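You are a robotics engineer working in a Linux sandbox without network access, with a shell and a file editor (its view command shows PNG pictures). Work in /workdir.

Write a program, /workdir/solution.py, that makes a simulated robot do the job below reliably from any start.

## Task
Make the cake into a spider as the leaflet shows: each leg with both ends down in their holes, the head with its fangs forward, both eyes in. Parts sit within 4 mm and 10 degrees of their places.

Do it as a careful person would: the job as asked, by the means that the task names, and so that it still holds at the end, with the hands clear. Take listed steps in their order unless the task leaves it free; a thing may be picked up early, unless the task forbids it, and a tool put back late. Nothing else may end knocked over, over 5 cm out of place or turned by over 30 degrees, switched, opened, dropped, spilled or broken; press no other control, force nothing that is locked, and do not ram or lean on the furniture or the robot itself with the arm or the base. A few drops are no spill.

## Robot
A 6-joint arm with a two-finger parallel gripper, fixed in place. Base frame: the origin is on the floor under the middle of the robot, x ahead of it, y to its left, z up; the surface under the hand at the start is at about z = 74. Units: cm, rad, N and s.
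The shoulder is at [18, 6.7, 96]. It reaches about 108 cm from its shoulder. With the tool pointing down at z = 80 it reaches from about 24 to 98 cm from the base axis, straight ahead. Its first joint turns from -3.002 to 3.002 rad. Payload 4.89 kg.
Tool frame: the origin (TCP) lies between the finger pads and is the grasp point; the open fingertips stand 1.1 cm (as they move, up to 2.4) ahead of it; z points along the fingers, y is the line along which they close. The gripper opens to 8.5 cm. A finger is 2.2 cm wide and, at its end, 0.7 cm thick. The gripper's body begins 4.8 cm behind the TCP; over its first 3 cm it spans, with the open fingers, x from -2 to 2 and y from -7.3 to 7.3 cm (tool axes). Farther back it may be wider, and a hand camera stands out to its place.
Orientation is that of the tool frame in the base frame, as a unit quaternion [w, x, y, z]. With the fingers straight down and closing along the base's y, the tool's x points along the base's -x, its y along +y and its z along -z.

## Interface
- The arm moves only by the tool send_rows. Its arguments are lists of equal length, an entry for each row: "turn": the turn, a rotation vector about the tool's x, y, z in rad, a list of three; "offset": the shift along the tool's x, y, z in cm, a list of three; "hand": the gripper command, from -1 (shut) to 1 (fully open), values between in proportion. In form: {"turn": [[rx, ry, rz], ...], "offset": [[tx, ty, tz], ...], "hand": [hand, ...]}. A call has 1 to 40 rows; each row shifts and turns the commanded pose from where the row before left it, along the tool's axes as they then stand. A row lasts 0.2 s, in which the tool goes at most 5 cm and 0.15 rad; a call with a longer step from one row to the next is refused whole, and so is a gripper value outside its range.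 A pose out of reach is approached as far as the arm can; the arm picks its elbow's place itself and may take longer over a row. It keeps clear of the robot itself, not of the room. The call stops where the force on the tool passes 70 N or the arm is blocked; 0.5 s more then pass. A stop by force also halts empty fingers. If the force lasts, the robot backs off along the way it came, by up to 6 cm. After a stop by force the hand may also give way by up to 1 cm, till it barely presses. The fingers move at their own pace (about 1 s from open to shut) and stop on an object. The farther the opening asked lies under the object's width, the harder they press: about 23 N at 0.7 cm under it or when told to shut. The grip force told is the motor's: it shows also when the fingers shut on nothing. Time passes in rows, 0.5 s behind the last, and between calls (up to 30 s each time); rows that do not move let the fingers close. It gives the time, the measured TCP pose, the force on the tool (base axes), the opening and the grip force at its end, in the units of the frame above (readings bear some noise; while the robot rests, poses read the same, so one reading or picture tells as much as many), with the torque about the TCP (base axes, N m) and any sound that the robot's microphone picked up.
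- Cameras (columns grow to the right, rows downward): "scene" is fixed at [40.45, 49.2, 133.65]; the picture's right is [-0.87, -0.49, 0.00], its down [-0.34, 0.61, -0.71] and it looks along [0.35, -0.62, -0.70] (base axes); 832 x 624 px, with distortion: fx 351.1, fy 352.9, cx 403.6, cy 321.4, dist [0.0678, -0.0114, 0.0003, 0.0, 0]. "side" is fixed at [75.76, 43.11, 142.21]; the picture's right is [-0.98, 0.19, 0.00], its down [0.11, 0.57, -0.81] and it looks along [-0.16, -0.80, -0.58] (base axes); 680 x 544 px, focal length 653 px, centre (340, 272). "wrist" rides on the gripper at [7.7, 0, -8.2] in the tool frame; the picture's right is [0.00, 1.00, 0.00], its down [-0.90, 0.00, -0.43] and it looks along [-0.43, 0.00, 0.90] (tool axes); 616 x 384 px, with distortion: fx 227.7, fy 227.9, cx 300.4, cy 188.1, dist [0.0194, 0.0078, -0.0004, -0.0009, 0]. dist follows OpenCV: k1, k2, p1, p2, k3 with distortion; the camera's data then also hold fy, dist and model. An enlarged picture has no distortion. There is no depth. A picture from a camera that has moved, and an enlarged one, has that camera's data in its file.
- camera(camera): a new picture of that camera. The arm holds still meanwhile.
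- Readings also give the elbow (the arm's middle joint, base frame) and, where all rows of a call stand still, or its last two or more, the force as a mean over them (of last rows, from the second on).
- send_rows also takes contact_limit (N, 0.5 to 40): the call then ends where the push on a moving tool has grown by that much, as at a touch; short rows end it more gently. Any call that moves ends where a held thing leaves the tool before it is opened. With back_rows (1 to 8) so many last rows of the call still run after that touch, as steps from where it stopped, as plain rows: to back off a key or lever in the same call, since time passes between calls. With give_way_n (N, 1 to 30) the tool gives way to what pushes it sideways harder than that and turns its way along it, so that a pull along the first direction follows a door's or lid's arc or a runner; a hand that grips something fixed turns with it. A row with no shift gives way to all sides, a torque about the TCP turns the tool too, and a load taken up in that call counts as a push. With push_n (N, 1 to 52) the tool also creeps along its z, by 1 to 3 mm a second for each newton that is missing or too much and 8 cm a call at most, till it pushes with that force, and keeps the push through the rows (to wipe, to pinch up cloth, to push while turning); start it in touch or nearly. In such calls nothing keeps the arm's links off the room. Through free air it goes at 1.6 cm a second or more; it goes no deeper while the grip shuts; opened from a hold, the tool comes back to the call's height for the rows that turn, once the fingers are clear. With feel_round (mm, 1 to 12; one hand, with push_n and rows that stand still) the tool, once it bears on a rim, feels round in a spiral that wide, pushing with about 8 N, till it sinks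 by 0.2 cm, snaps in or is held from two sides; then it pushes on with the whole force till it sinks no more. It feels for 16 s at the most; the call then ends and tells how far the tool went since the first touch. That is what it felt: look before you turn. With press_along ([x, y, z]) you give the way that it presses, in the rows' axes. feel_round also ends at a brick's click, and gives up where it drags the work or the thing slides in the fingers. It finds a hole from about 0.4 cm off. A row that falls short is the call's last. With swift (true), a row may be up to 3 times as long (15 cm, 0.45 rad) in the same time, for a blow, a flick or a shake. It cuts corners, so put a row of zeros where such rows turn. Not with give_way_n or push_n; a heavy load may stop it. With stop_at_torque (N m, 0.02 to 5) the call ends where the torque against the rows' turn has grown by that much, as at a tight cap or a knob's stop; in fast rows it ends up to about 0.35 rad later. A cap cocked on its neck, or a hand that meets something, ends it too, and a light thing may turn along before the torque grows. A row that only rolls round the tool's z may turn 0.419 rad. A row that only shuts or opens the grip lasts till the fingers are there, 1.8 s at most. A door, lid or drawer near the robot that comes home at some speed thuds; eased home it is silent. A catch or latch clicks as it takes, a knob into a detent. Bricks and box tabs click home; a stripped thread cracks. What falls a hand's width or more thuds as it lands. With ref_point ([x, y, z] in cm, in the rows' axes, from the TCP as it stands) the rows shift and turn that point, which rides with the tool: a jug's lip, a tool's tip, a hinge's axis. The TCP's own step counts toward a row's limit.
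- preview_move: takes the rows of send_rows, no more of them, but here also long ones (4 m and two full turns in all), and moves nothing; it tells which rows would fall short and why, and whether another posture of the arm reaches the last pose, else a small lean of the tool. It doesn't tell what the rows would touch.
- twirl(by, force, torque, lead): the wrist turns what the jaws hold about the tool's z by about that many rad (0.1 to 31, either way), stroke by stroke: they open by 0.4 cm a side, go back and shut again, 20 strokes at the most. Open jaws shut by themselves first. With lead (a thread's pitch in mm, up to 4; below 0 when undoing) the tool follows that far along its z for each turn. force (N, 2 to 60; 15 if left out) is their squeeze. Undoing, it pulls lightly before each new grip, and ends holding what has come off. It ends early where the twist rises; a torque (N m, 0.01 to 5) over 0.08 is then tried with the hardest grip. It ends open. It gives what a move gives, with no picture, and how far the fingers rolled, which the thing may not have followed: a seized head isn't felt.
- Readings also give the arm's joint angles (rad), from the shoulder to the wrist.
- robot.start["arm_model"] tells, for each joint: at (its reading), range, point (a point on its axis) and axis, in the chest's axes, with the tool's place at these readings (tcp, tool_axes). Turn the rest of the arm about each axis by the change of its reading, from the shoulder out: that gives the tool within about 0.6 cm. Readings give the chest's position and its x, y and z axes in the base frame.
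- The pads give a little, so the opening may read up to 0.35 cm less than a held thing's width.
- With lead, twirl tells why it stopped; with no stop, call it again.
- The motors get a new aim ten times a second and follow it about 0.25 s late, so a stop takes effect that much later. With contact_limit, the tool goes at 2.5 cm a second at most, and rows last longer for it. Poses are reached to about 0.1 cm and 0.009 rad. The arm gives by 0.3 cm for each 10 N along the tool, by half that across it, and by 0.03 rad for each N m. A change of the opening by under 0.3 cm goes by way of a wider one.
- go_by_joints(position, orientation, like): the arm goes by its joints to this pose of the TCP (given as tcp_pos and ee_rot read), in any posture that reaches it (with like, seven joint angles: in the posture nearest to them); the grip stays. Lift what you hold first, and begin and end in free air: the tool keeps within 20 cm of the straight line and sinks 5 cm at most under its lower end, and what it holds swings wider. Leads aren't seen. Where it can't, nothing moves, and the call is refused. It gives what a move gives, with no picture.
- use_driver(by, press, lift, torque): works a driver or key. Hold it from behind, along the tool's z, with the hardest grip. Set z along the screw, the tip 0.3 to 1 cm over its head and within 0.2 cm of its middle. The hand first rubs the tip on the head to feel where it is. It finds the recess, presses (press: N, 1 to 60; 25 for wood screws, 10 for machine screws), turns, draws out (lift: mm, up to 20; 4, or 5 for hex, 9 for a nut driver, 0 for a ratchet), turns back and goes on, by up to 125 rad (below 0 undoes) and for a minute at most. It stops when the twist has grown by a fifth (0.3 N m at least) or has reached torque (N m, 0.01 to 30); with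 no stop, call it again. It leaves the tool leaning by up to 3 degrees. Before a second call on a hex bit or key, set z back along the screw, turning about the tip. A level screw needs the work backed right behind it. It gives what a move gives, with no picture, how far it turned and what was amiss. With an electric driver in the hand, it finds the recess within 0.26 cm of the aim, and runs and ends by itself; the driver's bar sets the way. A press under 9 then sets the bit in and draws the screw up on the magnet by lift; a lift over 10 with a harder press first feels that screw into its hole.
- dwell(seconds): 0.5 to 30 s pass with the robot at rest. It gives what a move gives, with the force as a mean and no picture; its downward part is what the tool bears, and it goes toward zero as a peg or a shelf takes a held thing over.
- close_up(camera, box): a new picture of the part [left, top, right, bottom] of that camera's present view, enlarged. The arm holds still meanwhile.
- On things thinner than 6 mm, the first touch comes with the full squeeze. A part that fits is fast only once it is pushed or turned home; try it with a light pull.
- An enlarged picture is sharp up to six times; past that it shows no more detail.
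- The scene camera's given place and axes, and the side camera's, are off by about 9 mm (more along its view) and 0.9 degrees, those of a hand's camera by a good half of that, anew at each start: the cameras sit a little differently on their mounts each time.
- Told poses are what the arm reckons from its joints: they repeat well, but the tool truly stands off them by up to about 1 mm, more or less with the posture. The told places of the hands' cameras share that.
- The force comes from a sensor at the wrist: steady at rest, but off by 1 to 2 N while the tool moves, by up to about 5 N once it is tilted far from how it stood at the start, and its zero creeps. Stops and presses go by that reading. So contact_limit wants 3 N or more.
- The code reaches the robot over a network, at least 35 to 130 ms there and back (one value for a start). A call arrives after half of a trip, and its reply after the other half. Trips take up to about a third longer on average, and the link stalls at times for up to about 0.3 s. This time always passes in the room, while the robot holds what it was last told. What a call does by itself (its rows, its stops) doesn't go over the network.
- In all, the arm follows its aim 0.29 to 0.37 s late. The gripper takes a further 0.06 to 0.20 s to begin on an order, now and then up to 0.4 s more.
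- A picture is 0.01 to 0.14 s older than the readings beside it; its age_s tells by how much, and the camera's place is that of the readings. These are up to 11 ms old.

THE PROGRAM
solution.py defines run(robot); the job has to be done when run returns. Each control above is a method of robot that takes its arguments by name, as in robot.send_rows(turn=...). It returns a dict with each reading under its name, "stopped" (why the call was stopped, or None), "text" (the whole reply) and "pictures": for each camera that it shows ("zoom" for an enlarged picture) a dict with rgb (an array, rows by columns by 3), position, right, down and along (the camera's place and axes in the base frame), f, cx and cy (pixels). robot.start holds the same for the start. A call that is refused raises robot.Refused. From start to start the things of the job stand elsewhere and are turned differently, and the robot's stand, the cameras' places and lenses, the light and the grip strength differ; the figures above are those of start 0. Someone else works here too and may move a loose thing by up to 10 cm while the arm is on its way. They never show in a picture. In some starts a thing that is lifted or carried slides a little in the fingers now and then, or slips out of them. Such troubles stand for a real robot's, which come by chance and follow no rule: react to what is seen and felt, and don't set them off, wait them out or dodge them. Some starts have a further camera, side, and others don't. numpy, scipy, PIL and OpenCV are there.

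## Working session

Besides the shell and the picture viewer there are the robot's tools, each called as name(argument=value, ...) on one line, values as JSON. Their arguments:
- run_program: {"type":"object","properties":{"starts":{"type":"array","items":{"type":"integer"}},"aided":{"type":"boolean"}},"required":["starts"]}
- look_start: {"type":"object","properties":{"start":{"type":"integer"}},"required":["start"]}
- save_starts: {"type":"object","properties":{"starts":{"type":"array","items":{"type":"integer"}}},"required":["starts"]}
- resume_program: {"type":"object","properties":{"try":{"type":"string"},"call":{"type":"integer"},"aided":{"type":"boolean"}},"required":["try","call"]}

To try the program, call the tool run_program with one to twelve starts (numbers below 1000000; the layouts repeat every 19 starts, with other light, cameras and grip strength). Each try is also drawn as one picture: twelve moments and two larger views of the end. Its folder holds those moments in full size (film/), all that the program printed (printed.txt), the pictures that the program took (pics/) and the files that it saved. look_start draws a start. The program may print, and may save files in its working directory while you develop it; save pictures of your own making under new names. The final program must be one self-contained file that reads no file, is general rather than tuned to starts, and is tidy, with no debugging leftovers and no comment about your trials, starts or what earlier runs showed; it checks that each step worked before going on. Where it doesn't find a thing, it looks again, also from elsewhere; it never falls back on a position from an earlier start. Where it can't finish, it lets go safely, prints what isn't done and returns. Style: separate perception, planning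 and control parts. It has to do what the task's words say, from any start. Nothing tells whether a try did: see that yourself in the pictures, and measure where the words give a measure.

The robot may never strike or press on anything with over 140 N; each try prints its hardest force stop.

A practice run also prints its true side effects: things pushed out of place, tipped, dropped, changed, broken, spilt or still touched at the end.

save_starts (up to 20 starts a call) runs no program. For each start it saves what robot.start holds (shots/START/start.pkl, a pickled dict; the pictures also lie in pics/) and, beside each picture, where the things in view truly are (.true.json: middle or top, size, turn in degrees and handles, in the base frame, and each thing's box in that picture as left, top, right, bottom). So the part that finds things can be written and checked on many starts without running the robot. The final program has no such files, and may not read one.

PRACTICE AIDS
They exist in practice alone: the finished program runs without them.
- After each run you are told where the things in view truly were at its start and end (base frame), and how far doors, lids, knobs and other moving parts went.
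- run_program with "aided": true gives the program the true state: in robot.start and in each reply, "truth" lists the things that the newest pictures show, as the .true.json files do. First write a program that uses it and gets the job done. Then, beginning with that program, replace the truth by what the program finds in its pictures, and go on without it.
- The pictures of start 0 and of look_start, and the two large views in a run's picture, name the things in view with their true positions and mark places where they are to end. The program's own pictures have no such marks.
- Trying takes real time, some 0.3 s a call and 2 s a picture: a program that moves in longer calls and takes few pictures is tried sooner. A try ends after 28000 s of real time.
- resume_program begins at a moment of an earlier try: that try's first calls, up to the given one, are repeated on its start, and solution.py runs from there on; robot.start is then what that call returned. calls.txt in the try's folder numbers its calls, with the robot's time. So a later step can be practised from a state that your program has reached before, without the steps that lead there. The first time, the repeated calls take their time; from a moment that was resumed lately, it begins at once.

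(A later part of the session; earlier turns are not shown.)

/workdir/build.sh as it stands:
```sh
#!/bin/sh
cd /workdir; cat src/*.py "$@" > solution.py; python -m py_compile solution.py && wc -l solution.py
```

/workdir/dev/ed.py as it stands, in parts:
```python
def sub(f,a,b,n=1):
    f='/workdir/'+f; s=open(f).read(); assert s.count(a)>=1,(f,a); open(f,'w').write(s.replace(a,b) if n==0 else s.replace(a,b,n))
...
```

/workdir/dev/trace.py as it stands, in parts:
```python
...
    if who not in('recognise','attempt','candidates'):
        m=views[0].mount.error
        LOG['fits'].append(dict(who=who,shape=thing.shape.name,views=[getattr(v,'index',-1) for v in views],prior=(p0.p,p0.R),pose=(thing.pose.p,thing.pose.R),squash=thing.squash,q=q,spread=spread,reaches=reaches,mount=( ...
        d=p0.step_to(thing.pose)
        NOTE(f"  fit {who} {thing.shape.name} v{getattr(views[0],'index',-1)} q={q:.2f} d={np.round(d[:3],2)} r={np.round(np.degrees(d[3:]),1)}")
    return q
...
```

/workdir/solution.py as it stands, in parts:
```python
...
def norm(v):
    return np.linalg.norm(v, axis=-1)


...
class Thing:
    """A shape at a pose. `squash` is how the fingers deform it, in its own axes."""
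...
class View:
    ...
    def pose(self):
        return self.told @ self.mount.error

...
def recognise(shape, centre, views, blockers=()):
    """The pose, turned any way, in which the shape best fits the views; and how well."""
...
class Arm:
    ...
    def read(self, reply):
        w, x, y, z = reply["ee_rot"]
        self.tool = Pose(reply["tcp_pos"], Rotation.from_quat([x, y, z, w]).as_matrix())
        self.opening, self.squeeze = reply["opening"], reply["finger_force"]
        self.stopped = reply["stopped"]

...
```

```bash
cd /workdir && for f in src/45_plan.py src/60_control.py src/65_lookout.py; do echo "#### $f"; cat $f; done
```

```text
#### src/45_plan.py

GAP = 0.5           # between each open finger and the part
STAND_OFF = 6.0     # where the hand looks before it closes in
CARRY_HEIGHT = 13.5  # of the lowest point of hand and part over the table, on the way

# A way to grip: the tool's pose in the part's frame, the width gripped, the opening asked
# for, and how little it is liked.
Hold = namedtuple("Hold", "tool width grip cost")
# A way to set a held part in: its turn in its place, and how far over the place it is let go.
Landing = namedtuple("Landing", "spin drop cost")


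def hold_at(shape, contact, rotation, bite, cost, offset=0.0):
    """Fingertips `bite` past the contact point, and `offset` aside along the tool's x."""
    width = 2 * shape.radius
    return Hold(Pose(contact - rotation @ (offset, 0, fingertip(width) - bite), rotation), width, shape.grip, cost)


@lru_cache
def holds(shape):
    """The ways to grip a part of this shape."""
    headings = 2 * np.pi * np.arange(24) / 24
    if shape is HEAD:
        return [hold_at(shape, 0.3 * Z, tool_down(heading, lean), bite, 0.3 * (1 - bite) + 0.5 * max(lean, 0))
                for heading, lean, bite in product(headings, (0, -0.4, -0.8, 0.4, 0.8), (0.9, 0.4))
                if abs(np.cos(heading)) > 0.65]
    if shape is EYE:
        leans = (0, -0.4, -0.6, -0.8, -1.0, -1.3, 0.4, 0.6, 0.8)
        return [hold_at(shape, 0 * Z, tool_down(heading, lean), bite, 0.6 - bite + 0.3 * abs(offset), offset)
                for heading, lean, bite, offset in product(headings, leans, (0.6, 0.35), (0, 0.35, -0.35))]
    # Leaning out over the foot gives the camera the best view of it.
    return [hold_at(shape, 0 * Z, tool_down(heading, lean), 1.1, 0.8 * heading + 3 * abs(lean - 0.45))
            for heading, lean in product((0, np.pi), (0, 0.15, 0.3, 0.45, -0.2, -0.4))]


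def surface(solid, gap):
    """Points on a box, at most `gap` apart."""
    steps = [np.linspace(-half, half, int(2 * half / gap) + 2) for half in solid.half]
    points = np.array(list(product(*steps)))
    return solid.pose @ points[np.any(np.abs(points) > solid.half - 1e-6, axis=1)]


@lru_cache
def hand_points(width):
    """Points on the hand, open and shut on this width, and the margin that each needs."""
    fine = finger_boxes(width + 2 * GAP)[1:5] + finger_boxes(width - 0.1)[1:3]
    coarse = finger_boxes(width + 2 * GAP)[:1] + finger_boxes(width + 2 * GAP)[5:]
    wrist = box((-4.5, -4.5, -30), (4.5, 4.5, -20))
    groups = [(fine, 0.8, 0.0), (coarse, 1.6, 0.1), (HAND_BOXES, 2.5, 0.6), ([wrist], 5.0, 2.0)]
    points = [np.vstack([surface(solid, gap) for solid in solids]) for solids, gap, _ in groups]
    return np.vstack(points), np.concatenate([[group[2]] * len(each) for group, each in zip(groups, points)])


def backed_off(tool, distance):
    return tool @ Pose(-distance * Z)


def raised(tool, part_points):
    """The tool over this pose, so high that hand and part pass over everything."""
    hand = np.vstack([surface(solid, 20) for solid in finger_boxes(3.0) + HAND_BOXES] + [part_points])
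    return tool.shifted(max(TABLE_HEIGHT + CARRY_HEIGHT - (tool @ hand)[:, 2].min(), 0) * Z)


def clear_of_leaflet(scene, tool):
    """The pose, brought forward till the hand is well off the leaflet."""
    hand = np.vstack([surface(solid, 4.0) for solid in finger_boxes(8.5) + HAND_BOXES])
    while Space(scene.leaflet).distance(tool @ hand).min() < 2.0:
        tool = tool.shifted(scene.station.R[:, 0])
    return tool


def route(kinematics, start, goal, part_points):
    """Waypoints up, across and down."""
    up, over = (kinematics.within_reach(raised(pose, part_points)) or pose for pose in (start, goal))
    turning = kinematics.between(up, over, (0.25, 0.5, 0.75))
    sag = max(raised(pose, part_points).p[2] - pose.p[2] for pose in turning)
    if sag > 0.5:
        up, over = (kinematics.within_reach(pose.shifted(sag * Z)) or pose for pose in (up, over))
    return [pose for pose, end in ((up, start), (over, goal)) if norm(pose.p - end.p) > 0.2] + [goal]


class Planner:
    """Finds ways to take one part from where it is to one place."""
    ENOUGH, LEAST = 0.45, 0.08      # clearance of the hand

    def __init__(self, kinematics, scene, part, place):
        self.kinematics, self.part, self.place = kinematics, part, place
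        self.here, self.there = scene.room(part.pose.p, part), scene.room(place.p, part)
        self.known = {}

    @staticmethod
    def gap(room, tool, hold):
        points, margins = hand_points(hold.width)
        return (room.distance(tool @ points) - margins).min()

    def effort(self, room, tool, hold):
        """The cost of having the hand at this pose: infinite if it is out of reach or not clear."""
        key = (room, *np.round([*tool.p, *tool.R.ravel()], 3))
            self.known[key] = np.inf
            high = raised(tool, hold.tool.inverse() @ self.part.shape.tips)
            clearance = self.ENOUGH
            for pose in (tool, backed_off(tool, 2.0), backed_off(tool, STAND_OFF), tool.shifted(2.5 * Z)):
                clearance = min(clearance, self.gap(room, pose, hold))
                if clearance < self.LEAST:
                    return np.inf
            if all(self.kinematics.solve(pose) is not None for pose in (tool, backed_off(tool, STAND_OFF), high)):
                winding = angle_between(tool.R[:, 0] * (1, 1, 0), -tool.p * (1, 1, 0))
                self.known[key] = self.leaning(tool) + 0.02 * winding + 1.5 * (self.ENOUGH - clearance)

    @staticmethod
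    def leaning(tool):
        return 0.6 * angle_between(tool.R[:, 2], -Z)

    def landing(self, hold):
        """The best way to set the part in with this hold, or None."""
        shape, best = self.part.shape, None
        spins = 2 * np.pi * np.arange(24) / 24 if shape is EYE else [0.0]
        for drop, angle in product(np.arange(0, shape.peg - 0.55, 0.3), spins):
            if best is None or 2 * drop < best.cost - self.leaning(hold.tool):
                spin = Pose.upright(0 * Z, angle)
                cost = 2 * drop + self.effort(self.there, (self.place @ spin @ hold.tool).shifted(drop * Z), hold)
                if cost < (np.inf if best is None else best.cost):
                    best = Landing(spin, drop, cost)
        return best

    def hold(self):
        """The best hold that serves both to take the part and to set it in, or None."""
        def least_cost(hold):
            return hold.cost + self.leaning(self.part.pose @ hold.tool) + self.leaning(hold.tool)

        best, best_cost = None, np.inf
        for hold in sorted(holds(self.part.shape), key=least_cost):
            if least_cost(hold) >= best_cost:
                break
            cost = hold.cost + self.effort(self.here, self.part.pose @ hold.tool, hold)
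            landing = self.landing(hold) if cost + self.leaning(hold.tool) < best_cost else None
            if landing is not None and cost + landing.cost < best_cost:
                best, best_cost = hold, cost + landing.cost
        return best
#### src/60_control.py


# =============================================================================
# Control: the arm, the fingers and the hand camera
# =============================================================================

class Trouble(Exception):
    """A step did not work out."""


class Slip(Trouble):
    """The robot felt the held part go, and stopped."""


class Arm:
    """Moves the tool and the fingers, and keeps the latest readings."""
    WIDEST = 8.52
    REST = [np.zeros(6)] * 2

    def __init__(self, robot):
        self.robot = robot
        self.kinematics = Kinematics(robot.start)
        self.asked = self.WIDEST
        self.load = np.zeros((0, 3))    # the ends of a held part, in the tool frame
        self.read(robot.start)

    def read(self, reply):
        w, x, y, z = reply["ee_rot"]
        self.tool = Pose(reply["tcp_pos"], Rotation.from_quat([x, y, z, w]).as_matrix())
        self.opening, self.squeeze = reply["opening"], reply["finger_force"]
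        self.stopped = reply["stopped"]

    def send(self, steps, **options):
        """Sends rows of six numbers; False if the robot stopped before their end."""
        hand = float(np.clip(2 * self.asked / self.WIDEST - 1, -1, 1))
        for first in range(0, len(steps), 40):
            rows = np.array(steps[first:first + 40], float)
            self.read(self.robot.send_rows(offset=rows[:, :3].tolist(), turn=rows[:, 3:].tolist(),
                                           hand=[hand] * len(rows), **options))
            if self.stopped:
                return False
        return True

    def rows(self, start, goal, stride):
        """Rows that ease in and out along the straight line."""
        fine = [start, *self.kinematics.between(start, goal, np.arange(1, 9) / 8)]
        steps = np.array([a.step_to(b) for a, b in zip(fine, fine[1:])])
        count = int(12 * max(norm(steps[:, :3]).max() / stride, norm(steps[:, 3:]).max() / 0.14)) + 1
        shares = np.arange(1, count + 1) / count
        poses = [start, *self.kinematics.between(start, goal, shares ** 2 * (3 - 2 * shares))]
        return [a.step_to(b) for a, b in zip(poses, poses[1:])]

    def move(self, *goals, stride=4.5):
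        """Goes through the poses, in free air, and comes to rest."""
        steps = [step for start, goal in zip((self.tool, *goals), goals)
                 for step in self.rows(start, goal, stride)]
        if not self.send(steps + self.REST):
            raise (Slip if "left the tool" in self.stopped else Trouble)(f"the arm was stopped ({self.stopped})")
        if norm(self.tool.p - goals[-1].p) > 2:
            raise Trouble("the arm fell short")

    def travel(self, goal):
        """Goes to the pose over everything on the table."""
        self.move(*route(self.kinematics, self.tool, goal, self.load))

    def creep(self, goal, stride, limit, stir=0.0):
        """Goes slowly toward the pose till it pushes with `limit`; gives the distance left.

        With `stir`, it goes round in level circles of that radius on the way.
        """
        step = self.tool.step_to(goal)
        count = int(max(norm(step[:3]) / stride, norm(step[3:]) / 0.04)) + 1
        poses = [self.tool.nudged(step * index / count).shifted(stir * (0 < index < count) * bearing(1.05 * index))
                 for index in range(count + 1)]
        self.send([a.step_to(b) for a, b in zip(poses, poses[1:])] + self.REST, contact_limit=limit)
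        return norm(self.tool.p - goal.p)

    def set_opening(self, opening):
        if abs(opening - self.asked) > 0.01:
            self.asked = opening
            self.send(self.REST)

    def mean_squeeze(self):
        """The grip force, from several readings, as a light grip is hardly above their noise."""
        readings = []
        for _ in range(5):
            self.send(self.REST[:1])
            readings.append(self.squeeze)
        return np.mean(readings)

    def feels_part(self):
        """Whether any of a few readings shows more grip force than empty fingers do."""
        for _ in range(10):
            if self.squeeze > 0.25:
                return True
            self.send(self.REST[:1])
        return False


class HandCamera:
    """Takes enlarged pictures with the camera on the gripper."""

    def __init__(self, robot, arm):
        self.robot, self.arm = robot, arm
        self.mount = Mount()
        self.first = View(robot.start["pictures"]["wrist"], self.mount, arm.tool, arm.opening)
        self.place = arm.tool.inverse() @ self.first.told

    def look(self, target, radius):
        """A view of what lies within `radius` of the target."""
        lens = self.first
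        seen = (self.arm.tool @ self.place).inverse() @ target
        depth = max(seen[2], 1.0)
        share = np.clip(2 * radius * lens.focal[1] / depth / lens.size[1] * norm(seen) / depth, 1 / 6, 1)
        middle = seen[:2] / depth * lens.focal + lens.centre
        corner = np.clip(middle - share * lens.size / 2, 0, (1 - share) * lens.size)
        frame = [int(edge) for edge in (*corner, *(corner + share * lens.size))]
        picture = self.robot.close_up(camera="wrist", box=frame)["pictures"]["zoom"]
        return View(picture, self.mount, self.arm.tool, self.arm.opening)
#### src/65_lookout.py


# =============================================================================
# Control: looking about
# =============================================================================

class Lookout:
    """Takes the hand camera to where it can see, and keeps the scene up to date."""
    # Heading from the board's forward, slant, distance and lean of the views of the board.
    BOARD_VIEWS = ((1.57, 0.35, 24, 0), (2.36, 0.17, 23, 0), (0.52, 0.79, 27, 0.44),
                   (-1.57, 0.35, 24, 0), (-0.79, 0.79, 27, 0.44))
    # Forward and left of the cake: where the camera looks down from to see the whole table.
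    STATIONS = ((6, -40), (20, -30), (6, -22), (21, -10), (6, 0), (22, 10), (22, 28), (22, 46),
                (6, 46), (-8, 46), (-6, 24), (6, 22))

    def __init__(self, robot, arm):
        self.robot, self.arm = robot, arm
        self.camera = HandCamera(robot, arm)
        self.scene = None
        self.surveys = 0
        self.false_leads = []

    def go_to_see(self, target, heading, slant, distance, lean=0.0):
        tool = viewpoint(self.camera.place, target, heading, slant, distance, lean)
        if self.scene is not None:
            tool = clear_of_leaflet(self.scene, tool)
        tool = self.arm.kinematics.within_reach(raised(tool, self.arm.load))
        if tool is not None:
            self.arm.travel(tool)

    def find_board(self, rough):
        """The board, looked for from above round this pose and from the sides of it."""
        for shift in (0, 15, -15, 30, -30):
            middle = rough @ (shift * Y)
            self.go_to_see(middle, rough.heading, 0.17, 33)
            view = self.camera.look(middle - 4 * Z, 26)
            board = Thing(BOARD, spot_board(view, middle)[0])
            if fit(board, [view], level(2, 0.1), (1.5, 0.8, 0.5, 0.3)) > 0.4:
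                return board, view
        raise Trouble("the cake is not to be seen")

    def see_board(self, board, stances):
        views = []
        for heading, slant, distance, lean in stances:
            self.go_to_see(board.pose.p, board.pose.heading + heading, slant, distance, lean)
            views.append(self.camera.look(board.pose.p - 4 * Z, 12))
        return views

    def begin(self):
        """Finds the board, and by it how the hand camera truly sits."""
        fixed = [View(picture, Mount()) for name, picture in self.robot.start["pictures"].items() if name != "wrist"]
        ahead = self.arm.tool.p + 20 * X
        guesses = sorted((spot_board(view, ahead) for view in (self.camera.first, *fixed)), key=lambda pair: -pair[1])
        for rough, _ in guesses:
            board, view = self.find_board(rough)
            views = [view, *self.see_board(board, self.BOARD_VIEWS)]
            if fit(board, views, [1, 1, 0.1, 0.001, 0.001, 0.1], (1, 0.5, 0.3, 0.2, 0.15),
                   mount_spread=[0.5, 0.5, 1, 0.01, 0.01, 0.01]) > 0.7:
                self.scene = Scene(board)
                return self.scene
            self.camera.mount.error = Pose()
        raise Trouble("the cake is not clearly seen")

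    def refind_board(self):
        """Finds the board anew, with all that is on it."""
        board, view = self.find_board(self.scene.board.pose)
        board.pose.p[2] = self.scene.board.pose.p[2]
        self.scene.move_board(board.pose)
        views = [view, *self.see_board(board, self.BOARD_VIEWS[::3])]
        fit(board, views, level(0.5, 0.03), (0.6, 0.3, 0.2, 0.15), self.scene.solids(self.scene.board))
        self.scene.move_board(board.pose)

    def survey(self):
        """Looks over the whole table for the loose parts, each time from other places."""
        station, views, targets = self.scene.station, [], []
        aside = 5 * bearing(2.4 * self.surveys) * (self.surveys > 0)
        self.surveys += 1
        for forward, left in self.STATIONS:
            spot = station @ (np.array([forward, left, BOARD.height]) + aside)
            self.go_to_see(spot, station.heading, 0.0, 31)
            view = self.camera.look(spot - station.R @ (12, 0, 4), 21)
            ray = view.ray(view.size / 2)
            views.append(view)
            targets.append(view.pose.p + ray * (TABLE_HEIGHT + 4 - view.pose.p[2]) / ray[2])
        self.scene.take_stock(views, targets, self.false_leads)

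    def inspect(self, part):
        """Measures a loose part from three sides."""
        shape, centre, views = part.shape, part.pose.p, []
        radius = 11 if isinstance(shape, LegShape) else 7
        for heading in (0, 1.9, -1.9):
            self.go_to_see(centre, self.scene.station.heading + heading, 0.38, 27)
            views.append(self.camera.look(centre, radius))
        near = [point for point, _ in sightings(shape, views, [centre] * 3)
                if norm(point - centre) < radius and self.scene.may_hold_part(point)]
        blockers = self.scene.solids(part, self.scene.stand)
        found = [recognise(shape, point, views, blockers) for point in near[:3] or [centre]]
        seen, quality = max(found, key=lambda pair: pair[1] - 0.03 * norm(pair[0].pose.p - centre))
        if quality < 0.65:
            self.false_leads.append(centre)
            raise Trouble(f"no {shape.name} where it was seen")
        part.pose = seen.pose
        self.scene.set_straight(part)

    def confirm(self, part):
        """A last look at a part from the hand's way in."""
        seen = Thing(part.shape, part.pose)
        view = self.camera.look(*frame_round(part))
        blockers = self.scene.solids(part, self.scene.stand)
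        if fit(seen, [view], [0.3, 0.3, 0.03, 0.01, 0.01, 0.03], (0.5, 0.3, 0.2, 0.12), blockers,
               axes=np.eye(3)) < 0.45:
            raise Trouble(f"the {part.shape.name} is no longer where it was")
        part.pose = seen.pose

    def review(self):
        """Checks all fitted parts from three sides; those that sit badly count as open again."""
        scene = self.scene
        views = self.see_board(scene.board, ((1.3, 0.5, 24, 0), (0, 0.6, 24, 0), (-1.3, 0.5, 24, 0)))
        board = Thing(BOARD, scene.board.pose)
        if fit(board, views, level(0.3, 0.02), (0.5, 0.3, 0.2, 0.15), scene.solids(scene.board)) < 0.5:
            self.refind_board()
            raise Trouble("the cake has been moved")
        scene.move_board(board.pose)
        for seat in scene.seats:
            part = scene.fitted.get(seat.label)
            if part is not None:
                quality = fit(part, views, [0.3] * 3 + [0.1] * 3, (0.5, 0.3, 0.2, 0.15), scene.solids(part))
                if quality < 0.5 or not scene.sits(seat, part):
                    scene.unfit(seat)
```

```bash
cd /workdir && cat src/70_job.py; cat dev/trace.py dev/brief.py dev/lib.py dev/ed.py
```

```text
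# =============================================================================
# Control: taking a part and setting it in
# =============================================================================

class Fitter:
    """Handles one part at a time."""
    LOOK_HEIGHT = 3.5   # over its place, where a part and its holes are measured
    TOUCH = 4.0         # the push at which a move near things ends

    def __init__(self, arm, lookout):
        self.arm, self.lookout, self.scene = arm, lookout, lookout.scene
        self.part = None
        self.hold = None
        self.origin = None      # the tool's pose where the part was taken

    def pinch(self, part, hold):
        """Closes the fingers lightly. They land a little differently each time, and a dent narrows a part."""
        for less in (0, 0, 0.03, 0.06, 0.09, 0.12, 0.15, 0.18):
            self.arm.set_opening(hold.grip - less)
            if self.arm.mean_squeeze() > 0.25:
                return
            self.arm.set_opening(hold.width + 0.55)
            self.arm.set_opening(hold.width + 0.7)
            self.lookout.confirm(part)
        raise Trouble(f"the fingers do not get hold of the {part.shape.name}")

    def pick(self, part, hold):
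        arm = self.arm
        arm.set_opening(hold.width + 2 * GAP)
        arm.travel(backed_off(part.pose @ hold.tool, STAND_OFF))
        self.lookout.confirm(part)
        goal = part.pose @ hold.tool
        if arm.creep(backed_off(goal, 2.0), 0.5, self.TOUCH) > 0.4 or arm.creep(goal, 0.3, self.TOUCH) > 0.3:
            raise Trouble(f"something is in the way to the {part.shape.name}")
        self.pinch(part, hold)
        self.scene.loose.remove(part)
        self.part, self.hold, self.origin = part, hold, arm.tool
        held = arm.tool.inverse() @ part.pose
        self.note_hold(held.shifted(-held.p[1] * Y))
        across = held.R[1]
        part.squash = np.eye(3) - (1 - hold.grip / hold.width) * np.outer(across, across)
        self.carry(arm.move, arm.tool.shifted(2.5 * Z), stride=0.6)
        self.watch_part(closely=not isinstance(part.shape, LegShape))

    def note_hold(self, held):
        """Takes note of the part's pose in the tool frame."""
        self.hold = self.hold._replace(tool=held.inverse())
        self.arm.load = held @ self.part.shape.tips

    def tool_for(self, place, height):
        return place.shifted(height * Z) @ self.hold.tool

    def carry(self, move, *goal, **options):
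        """Makes the move; where the robot feels the part go, looks whether it is still there."""
        for _ in range(4):
            try:
                return move(*goal, **options)
            except Slip:
                self.watch_part()
        raise Trouble(f"the {self.part.shape.name} keeps slipping")

    def watch_part(self, place=None, closely=False):
        """Measures how the part sits in the fingers; gives the view, which shows its place too."""
        part, arm = self.part, self.arm
        part.pose = arm.tool @ self.hold.tool.inverse()
        view = self.lookout.camera.look(*frame_round(part, place))
        quality = fit_in_hand(part, view, arm.tool, self.scene.solids(), closely)
        if quality < 0.3 or quality < 0.75 and not arm.feels_part():
            raise Trouble(f"the {part.shape.name} is not in the fingers")
        self.note_hold(arm.tool.inverse() @ part.pose)
        return view

    def watch_place(self, view, seat, carrier):
        """Measures where the holes are, as seen from here; False if they are not where they were."""
        blockers = self.scene.solids(self.scene.carrier(seat)) + self.part.solids
        heading = 0.004 if carrier.shape is BOARD else 0.03
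        return fit(carrier, [view], level(0.15, heading), (0.3, 0.2, 0.15, 0.1), blockers) > 0.45

    def plan_landing(self, place):
        """The part's pose in this place, turned as suits the hand, and how far over it to let go."""
        landing = Planner(self.arm.kinematics, self.scene, self.part, place).landing(self.hold)
        if landing is None:
            raise Trouble(f"the {self.part.shape.name} cannot be set in as it is held")
        return place @ landing.spin, landing.drop

    def hover(self, seat):
        """Brings the part high over its holes; gives the thing that they are in, as seen from there."""
        for _ in range(3):
            carrier = Thing(self.scene.carrier(seat).shape, self.scene.carrier(seat).pose)
            place, _ = self.plan_landing(carrier.pose @ seat.pose)
            self.carry(self.arm.travel, raised(self.tool_for(place, self.LOOK_HEIGHT), self.arm.load))
            if self.watch_place(self.watch_part(place), seat, carrier):
                return carrier
            self.carry(self.lookout.refind_board)
        raise Trouble(f"the place of the {seat.label} is not seen")

    def line_up(self, seat, carrier):
        """Measures part and holes from close by; False if either was not as expected."""
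        place, _ = self.plan_landing(carrier.pose @ seat.pose)
        tool, before = self.tool_for(place, self.LOOK_HEIGHT), self.arm.load
        if isinstance(seat.shape, LegShape):    # a step to the rear sets the foot off against the plain board
            tool = tool.shifted(1.1 * np.sign(seat.pose.p[1]) * place.R[:, 1])
        self.carry(self.arm.move, tool, stride=2.0)
        if not self.watch_place(self.watch_part(place, closely=True), seat, carrier):
            carrier.pose = self.hover(seat).pose
            return False
        return norm(self.arm.load - before).max() < 0.5

    def lower(self, place, drop, stir):
        """Lowers the part's pegs into the holes under this place; True if they went in."""
        arm, shape = self.arm, self.part.shape
        self.carry(arm.move, self.tool_for(place, shape.peg + 1.2), stride=1.0)
        arm.creep(self.tool_for(place, shape.peg + 0.2), 0.3, self.TOUCH)
        arm.creep(self.tool_for(place, drop - 0.1), 0.08 if stir else 0.2, self.TOUCH, stir)
        self.watch_part(place, closely=True)
        off = place.step_to(self.part.pose)
        return norm(off[:2]) < 0.3 and off[2] < drop + 0.35 and misfit(shape, self.part.pose, place)[1] < 0.12

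    def set_in(self, seat):
        """Puts the held part into its holes, and gives its pose there."""
        carrier, attempt = self.hover(seat), 0
        for _ in range(9):
            if self.line_up(seat, carrier):
                place, drop = self.plan_landing(carrier.pose @ seat.pose)
                if self.lower(place, drop, stir=0.1 * min(attempt + (seat.shape is HEAD), 2)):
                    return place
                attempt += 1
                self.carry(self.arm.move, self.arm.tool.shifted(2.5 * Z), stride=0.6)
        raise Trouble(f"the {seat.label} does not go in")

    def let_go(self):
        """Opens the fingers and draws the hand back."""
        arm = self.arm
        if self.part is not None:
            arm.set_opening(self.hold.width + 2 * GAP)
            self.part.squash = np.eye(3)
        self.part, arm.load = None, arm.load[:0]
        arm.move(backed_off(arm.tool, 2.0), backed_off(arm.tool, STAND_OFF), stride=2.0)

    def give_up(self):
        """Frees the hand; a part that is still in it goes back to where it was taken."""
        if self.part is not None and self.arm.feels_part():
            try:
                self.carry(self.arm.travel, self.origin.shifted(2.5 * Z))
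                self.arm.creep(self.origin, 0.1, self.TOUCH, stir=0.1)
            except Trouble as trouble:
                print(f"While putting it back: {trouble}")
        self.let_go()

    def transfer(self, part, seat, hold):
        self.pick(part, hold)
        place = self.set_in(seat)
        self.let_go()
        part.pose = Pose(self.scene.place(seat).p, place.R)
        self.scene.fitted[seat.label] = part


# =============================================================================
# The job
# =============================================================================

class Job:
    TRIES = 4       # for each part

    def __init__(self, robot):
        self.arm = Arm(robot)
        self.lookout = Lookout(robot, self.arm)
        self.scene = self.lookout.begin()
        self.fitter = Fitter(self.arm, self.lookout)
        self.failures = {seat.label: 0 for seat in self.scene.seats}

    def next_seat(self):
        """The first open seat of the leaflet that is still worth a try."""
        for seat in self.scene.open_seats():
            if self.failures[seat.label] < self.TRIES and seat.carrier in ("board", *self.scene.fitted):
                return seat
        return None

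    def fill(self, seat):
        scene = self.scene
        parts = [part for part in scene.loose if part.shape is seat.shape]
        parts.sort(key=lambda part: (part.pose.tilt < 0.8, norm(part.pose.p - scene.place(seat).p)))
        for part in parts:
            if not (isinstance(part.shape, LegShape) and scene.stands(part)):
                self.lookout.inspect(part)
            hold = Planner(self.arm.kinematics, scene, part, scene.place(seat)).hold()
            if hold is not None:
                return self.fitter.transfer(part, seat, hold)
        raise Trouble(f"no {seat.shape.name} to take")

    def work(self):
        stock_known = False
        while (seat := self.next_seat()) is not None:
            try:
                if not stock_known:
                    self.lookout.survey()
                self.fill(seat)
                stock_known = True
                if not self.scene.open_seats(seat.shape):
                    count = len(self.scene.fitted)
                    self.lookout.review()
                    if len(self.scene.fitted) < count:
                        raise Trouble("a part does not sit in its place")
            except Trouble as trouble:
                print(f"{seat.label}: {trouble}")
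                self.failures[seat.label] += 1
                stock_known = False
                self.fitter.give_up()


def run(robot):
    job = Job(robot)
    job.work()
    undone = [seat.label for seat in job.scene.open_seats()]
    print("Not done: " + ", ".join(undone) if undone else "The spider is complete.")

# ---- dev tracing
import pickle, time, sys
LOG=dict(views=[],fits=[],sends=[]); TR={'truth':[],'t':0}
_look=HandCamera.look
def look(self,target,radius):
    rb=self.robot
    class R:
        def close_up(s,**k):
            r=rb.close_up(**k); TR['truth']=r.get('truth',[]); TR['pic']={k:v for k,v in r['pictures']['zoom'].items() if k!='rgb'}; return r
    self.robot=R()
    try: v=_look(self,target,radius)
    finally: self.robot=rb
    v.index=len(LOG['views']); v.truth=TR['truth']
    LOG['views'].append(dict(pic=TR['pic'],tool=(self.arm.tool.p,self.arm.tool.R),opening=self.arm.opening,truth=TR['truth'],call=len(LOG['sends'])+len(LOG['views'])+1,who=sys._getframe(1).f_code.co_name))
    return v
HandCamera.look=look
_fit=fit
def fit(thing,views,spread,reaches,blockers=(),mount_spread=closely,**kw):
    p0=thing.pose; q=_fit(thing,views,spread,reaches,blockers,mount_spread,**kw); who=sys._getframe(1).f_code.co_name
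    if who not in('recognise','attempt','candidates'):
        m=views[0].mount.error
        LOG['fits'].append(dict(who=who,shape=thing.shape.name,views=[getattr(v,'index',-1) for v in views],prior=(p0.p,p0.R),pose=(thing.pose.p,thing.pose.R),squash=thing.squash,q=q,spread=spread,reaches=reaches,mount=(m.p,m.R),blockers=[(b.pose.p,b.pose.R,b.half,b.radius,b.fillet,b.dark) for b in blockers]))
        d=p0.step_to(thing.pose)
        NOTE(f"  fit {who} {thing.shape.name} v{getattr(views[0],'index',-1)} q={q:.2f} d={np.round(d[:3],2)} r={np.round(np.degrees(d[3:]),1)}")
    return q
_fih=fit_in_hand
def fit_in_hand(thing,view,tool,blockers,closely):
    p0=thing.pose; q=_fih(thing,view,tool,blockers,closely); m=view.mount.error
    LOG['fits'].append(dict(who='fit_in_hand',shape=thing.shape.name,views=[view.index],prior=(p0.p,p0.R),pose=(thing.pose.p,thing.pose.R),squash=thing.squash,q=q,spread=None,reaches=(.12,),mount=(m.p,m.R),blockers=[(b.pose.p,b.pose.R,b.half,b.radius,b.fillet,b.dark) for b in blockers]))
    d=p0.step_to(thing.pose)
    NOTE(f"  held {thing.shape.name} v{view.index} q={q:.2f} d={np.round(d[:3],2)} r={np.round(np.degrees(d[3:]),1)} z={thing.pose.p[2]:.2f}")
    return q
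LINES=[]
def NOTE(s): LINES.append(s)
_send=Arm.send
def send(self,steps,**o):
    rb=self.robot
    class R:
        def send_rows(s,**k):
            r=rb.send_rows(**k); TR['t']=r['t']; TR['f']=r['ft_force']; LOG['sends'].append(dict(t=r['t'],tcp=r['tcp_pos'],f=r['ft_force'],stopped=r['stopped'],opening=r['opening'],squeeze=r['finger_force'],text=r['text'] if 'sound' in r['text'] or 'heard' in r['text'] else ''))
            if r['stopped']: NOTE(f"  STOP call {len(LOG['sends'])+len(LOG['views'])} {r['stopped'][:90]} f={r['ft_force']} sq={r['finger_force']}")
            if r.get('sound'): NOTE(f"  SOUND {r['sound']}")
            return r
    self.robot=R()
    try: return _send(self,steps,**o)
    finally: self.robot=rb
Arm.send=send
def wrap(cls,name,fmt):
    f=getattr(cls,name)
    def g(self,*a,**k):
        r=f(self,*a,**k); NOTE(fmt(self,r,*a,**k)); return r
    setattr(cls,name,g)
wrap(Arm,'creep',lambda s,r,goal,*a:f"  creep{a} left={np.round(s.tool.p-goal.p,2)} rot={np.degrees(norm(s.tool.step_to(goal)[3:])):.1f} f={TR['f']} sq={s.squeeze}")
wrap(Arm,'set_opening',lambda s,r,o:f"  opening {o:.2f} -> {s.opening} sq={s.squeeze} f={TR.get('f')}")
wrap(Arm,'mean_squeeze',lambda s,r:f"  mean squeeze {r:.2f}")
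wrap(Fitter,'lower',lambda s,r,place,drop,stir:f"  lower drop={drop:.1f} stir={stir} ok={r} off={np.round(place.step_to(s.part.pose)[:3],2)}")
wrap(Lookout,'survey',lambda s,r:"survey: "+'; '.join(f"{p.shape.name} {np.round(p.pose.p,1)} t{np.degrees(p.pose.tilt):.0f}" for p in s.scene.loose)+f" stand={s.scene.stand is not None}")
wrap(Lookout,'inspect',lambda s,r,p:f"inspect: {p.shape.name} {np.round(p.pose.p,2)} t{np.degrees(p.pose.tilt):.0f}")
_tr=Fitter.transfer
def transfer(self,part,seat,plan):
    NOTE(f"== {seat.label} t={TR['t']} call={len(LOG['sends'])+len(LOG['views'])} from {np.round(part.pose.p,1)} lean={np.degrees(angle_between(plan.tool.R[:,2],-Z)):.0f}")
    return _tr(self,part,seat,plan)
Fitter.transfer=transfer
_print=print
def print(*a): NOTE('PRINT '+' '.join(map(str,a))); _print(*a)
_run=run
def run(robot):
    np.set_printoptions(suppress=True,linewidth=200)
    try: _run(robot)
    finally:
        NOTE(f"end t={TR['t']} cpu={time.process_time():.0f}")
        open('trace.txt','w').write('\n'.join(LINES)+'\n'); pickle.dump(LOG,open('log.pkl','wb'))
"""condensed trace: python dev/brief.py 020_start2 [from-pattern]"""
import sys,re,glob
for name in sys.argv[1:]:
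  for d in sorted(glob.glob(f'/workdir/runs/{name}')):
    out=[];cur=''
    for l in open(d+'/trace.txt').read().split('\n'):
        nums=lambda s:[float(x) for x in re.findall(r'-?\d+\.?\d*',s)]
        if l.startswith('=='):
            m=re.match(r'== (.*) t=(\d+).*call=(\d+).*lean=(\d+)',l); out.append('%s t%s c%s L%s:'%(''.join(w[0] for w in m[1].split()).upper(),m[2],m[3],m[4]))
        elif l.startswith('  held'):
            m=re.match(r'  held .* v(\d+) q=(\S+) d=(\[.*?\]) r=(\[.*?\])',l); q=float(m[2]); dd=nums(m[3]); r=nums(m[4])
            big=max(map(abs,dd))>.15 or max(map(abs,r))>2.5
            out[-1]+=f" h{q*100:.0f}"+(f"(v{m[1]} {','.join('%.1f'%x for x in dd)} r{','.join('%.0f'%x for x in r)})" if big or q<.6 else '')
        elif l.startswith('  fit confirm') or l.startswith('  fit watch_place'):
            m=re.match(r'  fit (.).* v(\d+) q=(\S+) d=(\[.*?\])',l); q=float(m[3]); dd=nums(m[4])
            if q<.7 or max(map(abs,dd))>.15: out[-1]+=f" {m[1]}{q*100:.0f}(v{m[2]} {','.join('%.1f'%x for x in dd)})"
        elif l.startswith('  fit review'):
            m=re.match(r'  fit review (.*) v(\d+) q=(\S+) d=(\[.*?\]) r=(\[.*?\])',l); q=float(m[3]); dd=nums(m[4]); r=nums(m[5])
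            if q<.7 or max(map(abs,dd))>.2 or max(map(abs,r[:2]))>4: out.append(f"  review {m[1]} v{m[2]} q{q} {dd} {r}")
        elif l.startswith('  lower'): out[-1]+=(' OK' if 'ok=True' in l else ' NO'+re.sub(r'\s+',' ',l.split('off=')[1]))+('' if 'drop=0.0' in l else 'd'+l.split('drop=')[1][:3])
        elif 'mean squeeze' in l: out[-1]+=' F'+l.split()[-1]
        elif l.startswith('  STOP'): out[-1]+=' SLIP' if 'left the tool' in l else ' stop'
        elif l.startswith('  SOUND'): out[-1]+=' <'+l[8:50]+'>'
        elif l.startswith('survey'):
            its=l[8:].split('; '); out.append(f"  survey {sum('leg' in i and 't0' in i for i in its)} legs; "+'; '.join(re.sub(r'\s+',' ',i) for i in its if not('leg' in i and 't0' in i)))
        elif l.startswith(('PRINT','inspect','end','NOTE')): out.append('  '+l)
    print('#####',d.split('/')[-1]); print('\n'.join(out))
import sys,glob,pickle,json,time,os
sys.path.insert(0,'/workdir/tmp')
from tile import tile
def load_src(names=None):
    return ''.join(open(f).read() for f in sorted(glob.glob('/workdir/src/*.py')))
exec(compile(load_src(),'/workdir/tmp/_src.py','exec'))
open('/workdir/tmp/_src.py','w').write(load_src())
np.set_printoptions(suppress=True,linewidth=200,precision=3)
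def tool_of(r):
    q=r['ee_rot']; return Pose(r['tcp_pos'],Rotation.from_quat([*q[1:],q[0]]).as_matrix())
def truths(s):
    out=[]
    for f in sorted(glob.glob(f'/workdir/shots/{s}/pics/*.true.json')):
        d=json.load(open(f)); d=d if isinstance(d,list) else d.get('things',d)
        for t in d:
            if not any(o['name']==t['name'] and o['centre']==t['centre'] for o in out): out.append(t)
    return out
def draw(view,things,k=2,reach=.2,blockers=()):
    im=cv2.resize(view.rgb,None,fx=k,fy=k,interpolation=cv2.INTER_CUBIC)
    for t in things:
        P,N,o=measure_edges(t,view,reach,blockers)
        for q,d in zip(view.project(P),o):
            c=(255,0,0) if np.isnan(d) else (0,255,255) if abs(d)<.05+.6/view.scale(t.pose.p) else (255,0,255)
            cv2.circle(im,tuple(np.round(((q+.5)*k-.5)*8).astype(int)),10,c,-1,cv2.LINE_AA,3)
    return im
DATA={int(f.split('start')[1].split('/')[0]):f for f in glob.glob('/workdir/runs/00[78]_start*/data.pkl')}
def load(s,cal=True):
    d=pickle.load(open(DATA[s],'rb')); m=Mount(); V={}
    for l in d['log']: V.setdefault(l['tag'],[]).append(View(l['pic'],m,Pose(*l['tool']),l['opening']))
    board=None
    if cal:
        (m.error.p,m.error.R),bp=pickle.load(open(f'/workdir/tmp/cal{s}.pkl','rb')); board=Thing(BOARD,Pose(*bp))
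    return V,d['truth'],m,board
def dimfit(make,par,cases,reaches,free,blockers=lambda c:(),sd=.3):
    """cases: list of dict(pose,views,spread,mount_spread); make(par)->shape"""
    for reach in reaches:
        H=np.eye(len(free))/sd**2; g=np.zeros(len(free)); res=[]
        for c in cases:
            th=Thing(make(par),c['pose']); c['q']=fit(th,c['views'],c['spread'],[reach],blockers(c),c.get('ms')); c['pose']=th.pose
            A=[];B=[];D=[]
            for v in c['views']:
                eye=th.pose.inverse()@v.pose.p
                allp=lambda sh: th.pose@np.vstack([e.points for e in sh.edges(eye) if reach<=e.reach])
                P0=allp(th.shape); P,N,o=measure_edges(th,v,reach,blockers(c))
                if not len(P): continue
                idx=np.argmin(norm(P[:,None]-P0[None]),1); ok=~np.isnan(o)
                J=[]
                for k in free:
                    P1=allp(make({**par,k:par[k]+1e-4})); J.append(np.clip(((P1-P0)[idx]*N).sum(1)/1e-4,-20,20) if len(P1)==len(P0) else np.zeros(len(P)))
                A.append(np.array(J).T[ok]); B.append(np.hstack([leverage(th.pose,P,N),-leverage(v.pose,P,N)])[ok]); D.append(o[ok])
            A,B,D=np.vstack(A),np.vstack(B),np.concatenate(D); w=1/(1+(D/(reach*.3))**2)/.08**2
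            S=np.diag(np.concatenate([c['spread'],c.get('ms') or [1e-6]*6])**-2.)
            K=np.linalg.inv((B.T*w)@B+S); AB=(A.T*w)@B
            H+=(A.T*w)@A-AB@K@AB.T; g+=(A.T*w)@D-AB@K@((B.T*w)@D); res.append(np.median(abs(D)))
        st=np.linalg.solve(H,g); par={**par,**{k:par[k]+d for k,d in zip(free,st)}}
        print(reach,round(np.mean(res),4),np.round(np.mean([c['q'] for c in cases]),3))
    print({k:(round(float(par[k]),3),round(float(e),3)) for k,e in zip(free,np.sqrt(np.diag(np.linalg.inv(H))))})
    return par
def true_legs(T):
    out=[]
    for t in T:
        if 'chocolate leg' in t['name']:
            L=LONG_LEG if 'long' in t['name'] else SHORT_LEG; y=np.radians(t['yaw'])
            out.append(Thing(L,Pose.upright(np.array(t['centre'])*[1,1,0]+(-L.hip[0]-L.span/2)*bearing(y)+(80.2-L.hip[2])*Z,y)))
    return out
def wire(view,solids,im=None,k=2,col=(0,255,255)):
    if im is None: im=cv2.resize(view.rgb,None,fx=k,fy=k,interpolation=cv2.INTER_CUBIC)
    for s in solids:
        C=np.array(list(product((-1,1),repeat=3))); u=(view.project(s.pose@(C*(s.half+[s.radius,s.radius,0]+s.fillet)))+.5)*k
        for i,j in combinations(range(8),2):
            if (C[i]!=C[j]).sum()==1: cv2.line(im,tuple(np.int32(u[i]*8)),tuple(np.int32(u[j]*8)),col,1,cv2.LINE_AA,3)
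    return im
from PIL import Image
SHAPES={s.name:s for s in (BOARD,HEAD,EYE,STAND,SHORT_LEG,LONG_LEG)}
class Run:
    def __init__(s,name):
        s.dir=glob.glob(f'/workdir/runs/{name}')[0]; s.log=pickle.load(open(s.dir+'/log.pkl','rb')); s.files=sorted(glob.glob(s.dir+'/pics/*_zoom.png'),key=lambda f:int(os.path.basename(f).split('_')[0]))
        s.mount=Mount(); m=[f for f in s.log['fits'] if f['who']=='begin']; s.mount.error=Pose(*(m or s.log['fits'])[-1]['mount']); s.fits=s.log['fits']
    def view(s,i):
        d=s.log['views'][i]; v=View({**d['pic'],'rgb':np.array(Image.open(s.files[i]).convert('RGB'))},s.mount,Pose(*d['tool']),d['opening']); v.tool=Pose(*d['tool']); v.truth=d['truth']; v.opening=d['opening']; return v
    def thing(s,f,key='pose'): return Thing(SHAPES[f['shape']],Pose(*f[key]),f['squash'])
    def blockers(s,f): return [Solid(Pose(p,R),h,r,fl,*(d or [round(r,2) in(6.5,.78,2.46,1.7) or round(fl,3) in(3.1,.415)])) for p,R,h,r,fl,*d in f['blockers']]
    def show(s,i,k=1):
        v=s.view(i); im=cv2.resize(v.rgb,None,fx=k,fy=k,interpolation=cv2.INTER_CUBIC); base=im.copy()
        for f in s.fits:
            if i in f['views'] and f['who']!='spot_stand':
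                d=draw(v,[s.thing(f)],k,f['reaches'][-1],s.blockers(f)); m=(d!=base).any(2); im[m]=d[m]
        return im
    def sheet(s,idx,path='/workdir/tmp/a.png',n=3,k=1,marks=True,w=None):
        tile([s.show(i,k) if marks else s.view(i).rgb for i in idx],n,path,w=w,labels=idx)
def targets(vs): return [v.pose.p+v.ray(v.size/2)*(78-v.pose.p[2])/v.ray(v.size/2)[2] for v in vs]
def groups(r,who,n):
    idx=[i for i,v in enumerate(r.log['views']) if v['who']==who]; return [idx[k:k+n] for k in range(0,len(idx)-n+1,n)]
def truth(r,idx,name): 
    out=[]
    for i in idx:
        for t in r.log['views'][i]['truth']:
            if name in t['name'] and t['centre'] not in out: out.append(t['centre'])
    return out
def sub(f,a,b,n=1):
    f='/workdir/'+f; s=open(f).read(); assert s.count(a)>=1,(f,a); open(f,'w').write(s.replace(a,b) if n==0 else s.replace(a,b,n))
def between(f,a,b,new):
    """replace from marker a up to (not including) marker b; b=None: to the end"""
    f='/workdir/'+f; s=open(f).read(); i=s.index(a); j=len(s) if b is None else s.index(b,i+1); open(f,'w').write(s[:i]+new+s[j:])
```

```bash
cd /workdir && sed -i 's/mount_spread=closely/mount_spread=None/' dev/trace.py && cat dev/t_head.py && python - <<'E'
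exec(open('dev/ed.py').read())
sub('src/65_lookout.py',"""        found = [recognise(shape, point, views, blockers) for point in near[:3] or [centre]]
        seen, quality = max(found, key=lambda pair: pair[1] - 0.03 * norm(pair[0].pose.p - centre))
""","""        seen = Thing(shape, part.pose)
        found = [(seen, fit(seen, views, [0.5] * 3 + [0.3] * 3, (0.6, 0.4, 0.3, 0.2, 0.15), blockers))]
        found += [recognise(shape, point, views, blockers) for point in near[:3] or [centre]]
        seen, quality = max(found[::-1], key=lambda pair: pair[1] - 0.03 * norm(pair[0].pose.p - centre))
""")
E
./build.sh dev/trace.py; python -m pyflakes solution.py 2>/dev/null | head
```

```text
exec(open('/workdir/dev/lib.py').read())
if __name__=='__main__':
  for name in ('020_start1','020_start2','020_start9'):
    r=Run(name)
    for idx in groups(r,'survey',7):
        vs=[r.view(i) for i in idx]; T=np.array(truth(r,idx,'head')[0])+.7*Z; s=sightings(HEAD,vs,targets(vs))
        k=[(n,np.round(p-T,1),round(sc,2)) for n,(p,sc) in enumerate(s) if norm(p-T)<3]
        per=[max([round(float(q),2) for ray,q in round_spots(v,HEAD,t) if norm(np.cross(T-v.pose.p,ray))<2],default=0) if v.shows(T[None])[0] else '-' for v,t in zip(vs,targets(vs))]
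        print(name,idx[0],len(s),k,per,[round(recognise(HEAD,p,[v for v in vs if v.shows(p[None])[0]])[1],2) for p,_ in s if norm(p-T)<3])
  r=Run('020_start2'); idx=groups(r,'inspect',3)[1]; vs=[r.view(i) for i in idx]; T=np.array([31.7,-65.5,76.4])
  s=sightings(HEAD,vs,[T]*3); print(s); th,q=recognise(HEAD,s[0][0] if s else T,vs); print(q,th.pose.p,th.pose.tilt)
  r1=Run('020_start1')
  tile([draw(v,[th],1,.15) for v in vs]+[r1.view(i).rgb for i in (10,11,12)],3,'tmp/a.png')
1665 solution.py
```

View /workdir/start0/pics/000_side.png

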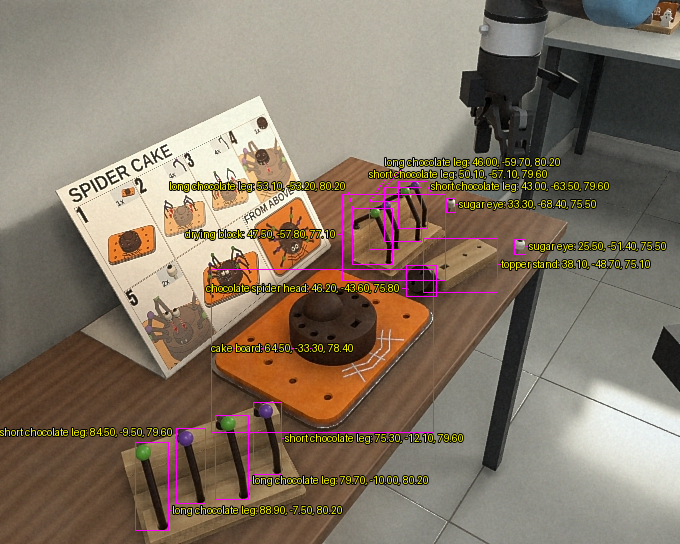

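run_program(starts=[11,2], aided=true)

```text
start 11: the program crashed; ended at 649 s after 319 calls; force stops 0; side effects: sp eye1 is still touched; picture: runs/021_start11/film.png
truly, at the start (base frame, cm): long chocolate leg middle [86.9, -8.4, 80.2], turned 111.0 degrees; short chocolate leg middle [82.7, -10.9, 79.6], turned 111.0 degrees; long chocolate leg middle [78.0, -11.8, 80.2], turned 111.0 degrees; short chocolate leg middle [73.8, -14.3, 79.6], turned 111.0 degrees; long chocolate leg middle [49.4, -57.0, 80.2], turned 141.0 degrees; short chocolate leg middle [47.0, -61.3, 79.6], turned 141.0 degrees; long chocolate leg middle [43.4, -64.5, 80.2], turned 141.0 degrees; short chocolate leg middle [40.9, -68.7, 79.6], turned 141.0 degrees; chocolate spider head middle [20.3, -60.9, 75.9], turned -107.0 degrees; sugar eye middle [38.0, -74.2, 75.5], turned -146.0 degrees; sugar eye middle [43.9, -53.1, 75.0], turned 43.0 degrees; drying block middle [80.0, -10.5, 77.1], turned -159.0 degrees
truly, at the end (base frame, cm): long chocolate leg middle [62.1, -27.5, 80.2], turned 78.0 degrees; short chocolate leg middle [65.3, -30.0, 79.6], turned 49.0 degrees; long chocolate leg middle [68.9, -37.1, 80.2], turned -7.0 degrees; short chocolate leg middle [67.6, -33.2, 79.6], turned 21.0 degrees; long chocolate leg middle [61.2, -44.8, 80.2], turned -83.0 degrees; short chocolate leg middle [57.2, -43.5, 79.6], turned -112.0 degrees; long chocolate leg middle [51.5, -38.0, 80.2], turned -167.0 degrees; short chocolate leg middle [54.0, -41.3, 79.6], turned -139.0 degrees; chocolate spider head middle [57.2, -33.2, 80.6], turned -140.0 degrees; sugar eye middle [38.0, -74.2, 75.5], turned -146.0 degrees; sugar eye middle [43.8, -53.1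, 75.0], turned 40.0 degrees; topper stand middle [35.7, -47.9, 75.1], turned -108.0 degrees; drying block middle [44.5, -62.3, 77.1], turned -129.0 degrees; cake board middle [61.0, -36.9, 78.4], turned -135.0 degrees; leaflet middle [83.5, -47.8, 87.3], turned -134.0 degrees
left eye: the place of the left eye is not seen
Traceback (most recent call last):
  File "solution.py", line 1574, in work
    self.fill(seat)
    ~~~~~~~~~^^^^^^
  File "solution.py", line 1565, in fill
    return self.fitter.transfer(part, seat, hold)
           ~~~~~~~~~~~~~~~~~~~~^^^^^^^^^^^^^^^^^^
  File "solution.py", line 1655, in transfer
    return _tr(self,part,seat,plan)
  File "solution.py", line 1529, in transfer
    place = self.set_in(seat)
  File "solution.py", line 1498, in set_in
    carrier, attempt = self.hover(seat), 0
                       ~~~~~~~~~~^^^^^^
  File "solution.py", line 1472, in hover
    raise Trouble(f"the place of the {seat.label} is not seen")
<run_path>.Trouble: the place of the left eye is not seen

During handling of the above exception, another exception occurred:

Traceback (most recent call last):
  File "solution.py", line 1662, in run
    try: _run(robot)
         ~~~~^^^^^^^
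  File "solution.py", line 1590, in run
    job.work()
    ~~~~~~~~^^
  File "solution.py", line 1585, in work
    self.fitter.give_up()
    ~~~~~~~~~~~~~~~~~~~^^
  File "solution.py", line 1522, in give_up
    self.arm.creep(self.origin, 0.1, self.TOUCH, stir=0.1)
    ~~~~~~~~~~~~~~^^^^^^^^^^^^^^^^^^^^^^^^^^^^^^^^^^^^^^^^
  File "solution.py", line 1644, in g
    r=f(self,*a,**k); NOTE(fmt(self,r,*a,**k)); return r
                           ~~~^^^^^^^^^^^^^^^
TypeError: <lambda>() got an unexpected keyword argument 'stir'

start 2: the program ran to its end; ended at 880 s after 457 calls; force stops 0; side effects: none; picture: runs/021_start2/film.png
truly, at the start (base frame, cm): long chocolate leg middle [84.8, 6.4, 80.2], turned 147.0 degrees; short chocolate leg middle [82.9, 1.9, 79.6], turned 147.0 degrees; long chocolate leg middle [79.6, -1.6, 80.2], turned 147.0 degrees; short chocolate leg middle [77.6, -6.1, 79.6], turned 147.0 degrees; long chocolate leg middle [46.0, -39.2, 80.2], turned 139.0 degrees; short chocolate leg middle [43.4, -43.3, 79.6], turned 139.0 degrees; long chocolate leg middle [39.7, -46.4, 80.2], turned 139.0 degrees; short chocolate leg middle [37.1, -50.6, 79.6], turned 139.0 degrees; chocolate spider head middle [37.2, -63.2, 75.9], turned 49.0 degrees; sugar eye middle [49.6, -50.5, 75.5], turned 143.0 degrees; sugar eye middle [26.7, -35.0, 75.5], turned 123.0 degrees; drying block middle [80.5, 0.6, 77.1], turned -123.0 degrees; cake board middle [61.0, -22.7, 78.4], turned -135.0 degrees; marker cap middle [88.9, 19.0, 74.5], turned 25.0 degrees
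truly, at the end (base frame, cm): long chocolate leg middle [62.1, -13.3, 80.2], turned 76.0 degrees; short chocolate leg middle [65.4, -15.8, 79.6], turned 49.0 degrees; long chocolate leg middle [68.9, -23.0, 80.2], turned -7.0 degrees; short chocolate leg middle [67.6, -19.0, 79.6], turned 21.0 degrees; long chocolate leg middle [61.2, -30.6, 80.2], turned -83.0 degrees; short chocolate leg middle [57.3, -29.4, 79.6], turned -111.0 degrees; long chocolate leg middle [51.5, -23.9, 80.2], turned -167.0 degrees; short chocolate leg middle [54.1, -27.2, 79.6], turned -139.0 degrees; chocolate spider head middle [57.2, -19.1, 80.6], turned -136.0 degrees; sugar eye middle [43.4, -55.1, 75.0], turned 132.0 degrees; sugar eye middle [56.2, -19.7, 82.8], turned 156.0 degrees; drying block middle [40.9, -44.3, 77.1], turned -131.0 degrees; topper stand middle [33.2, -36.0, 75.1], turned -135.0 degrees; cake board middle [61.0, -22.7, 78.4], turned -135.0 degrees; leaflet middle [80.1, -36.3, 87.3], turned -135.0 degrees
left eye: the eye is no longer where it was
right eye: no eye to take
right eye: no eye to take
right eye: no eye to take
right eye: no eye to take
Not done: right eye
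```

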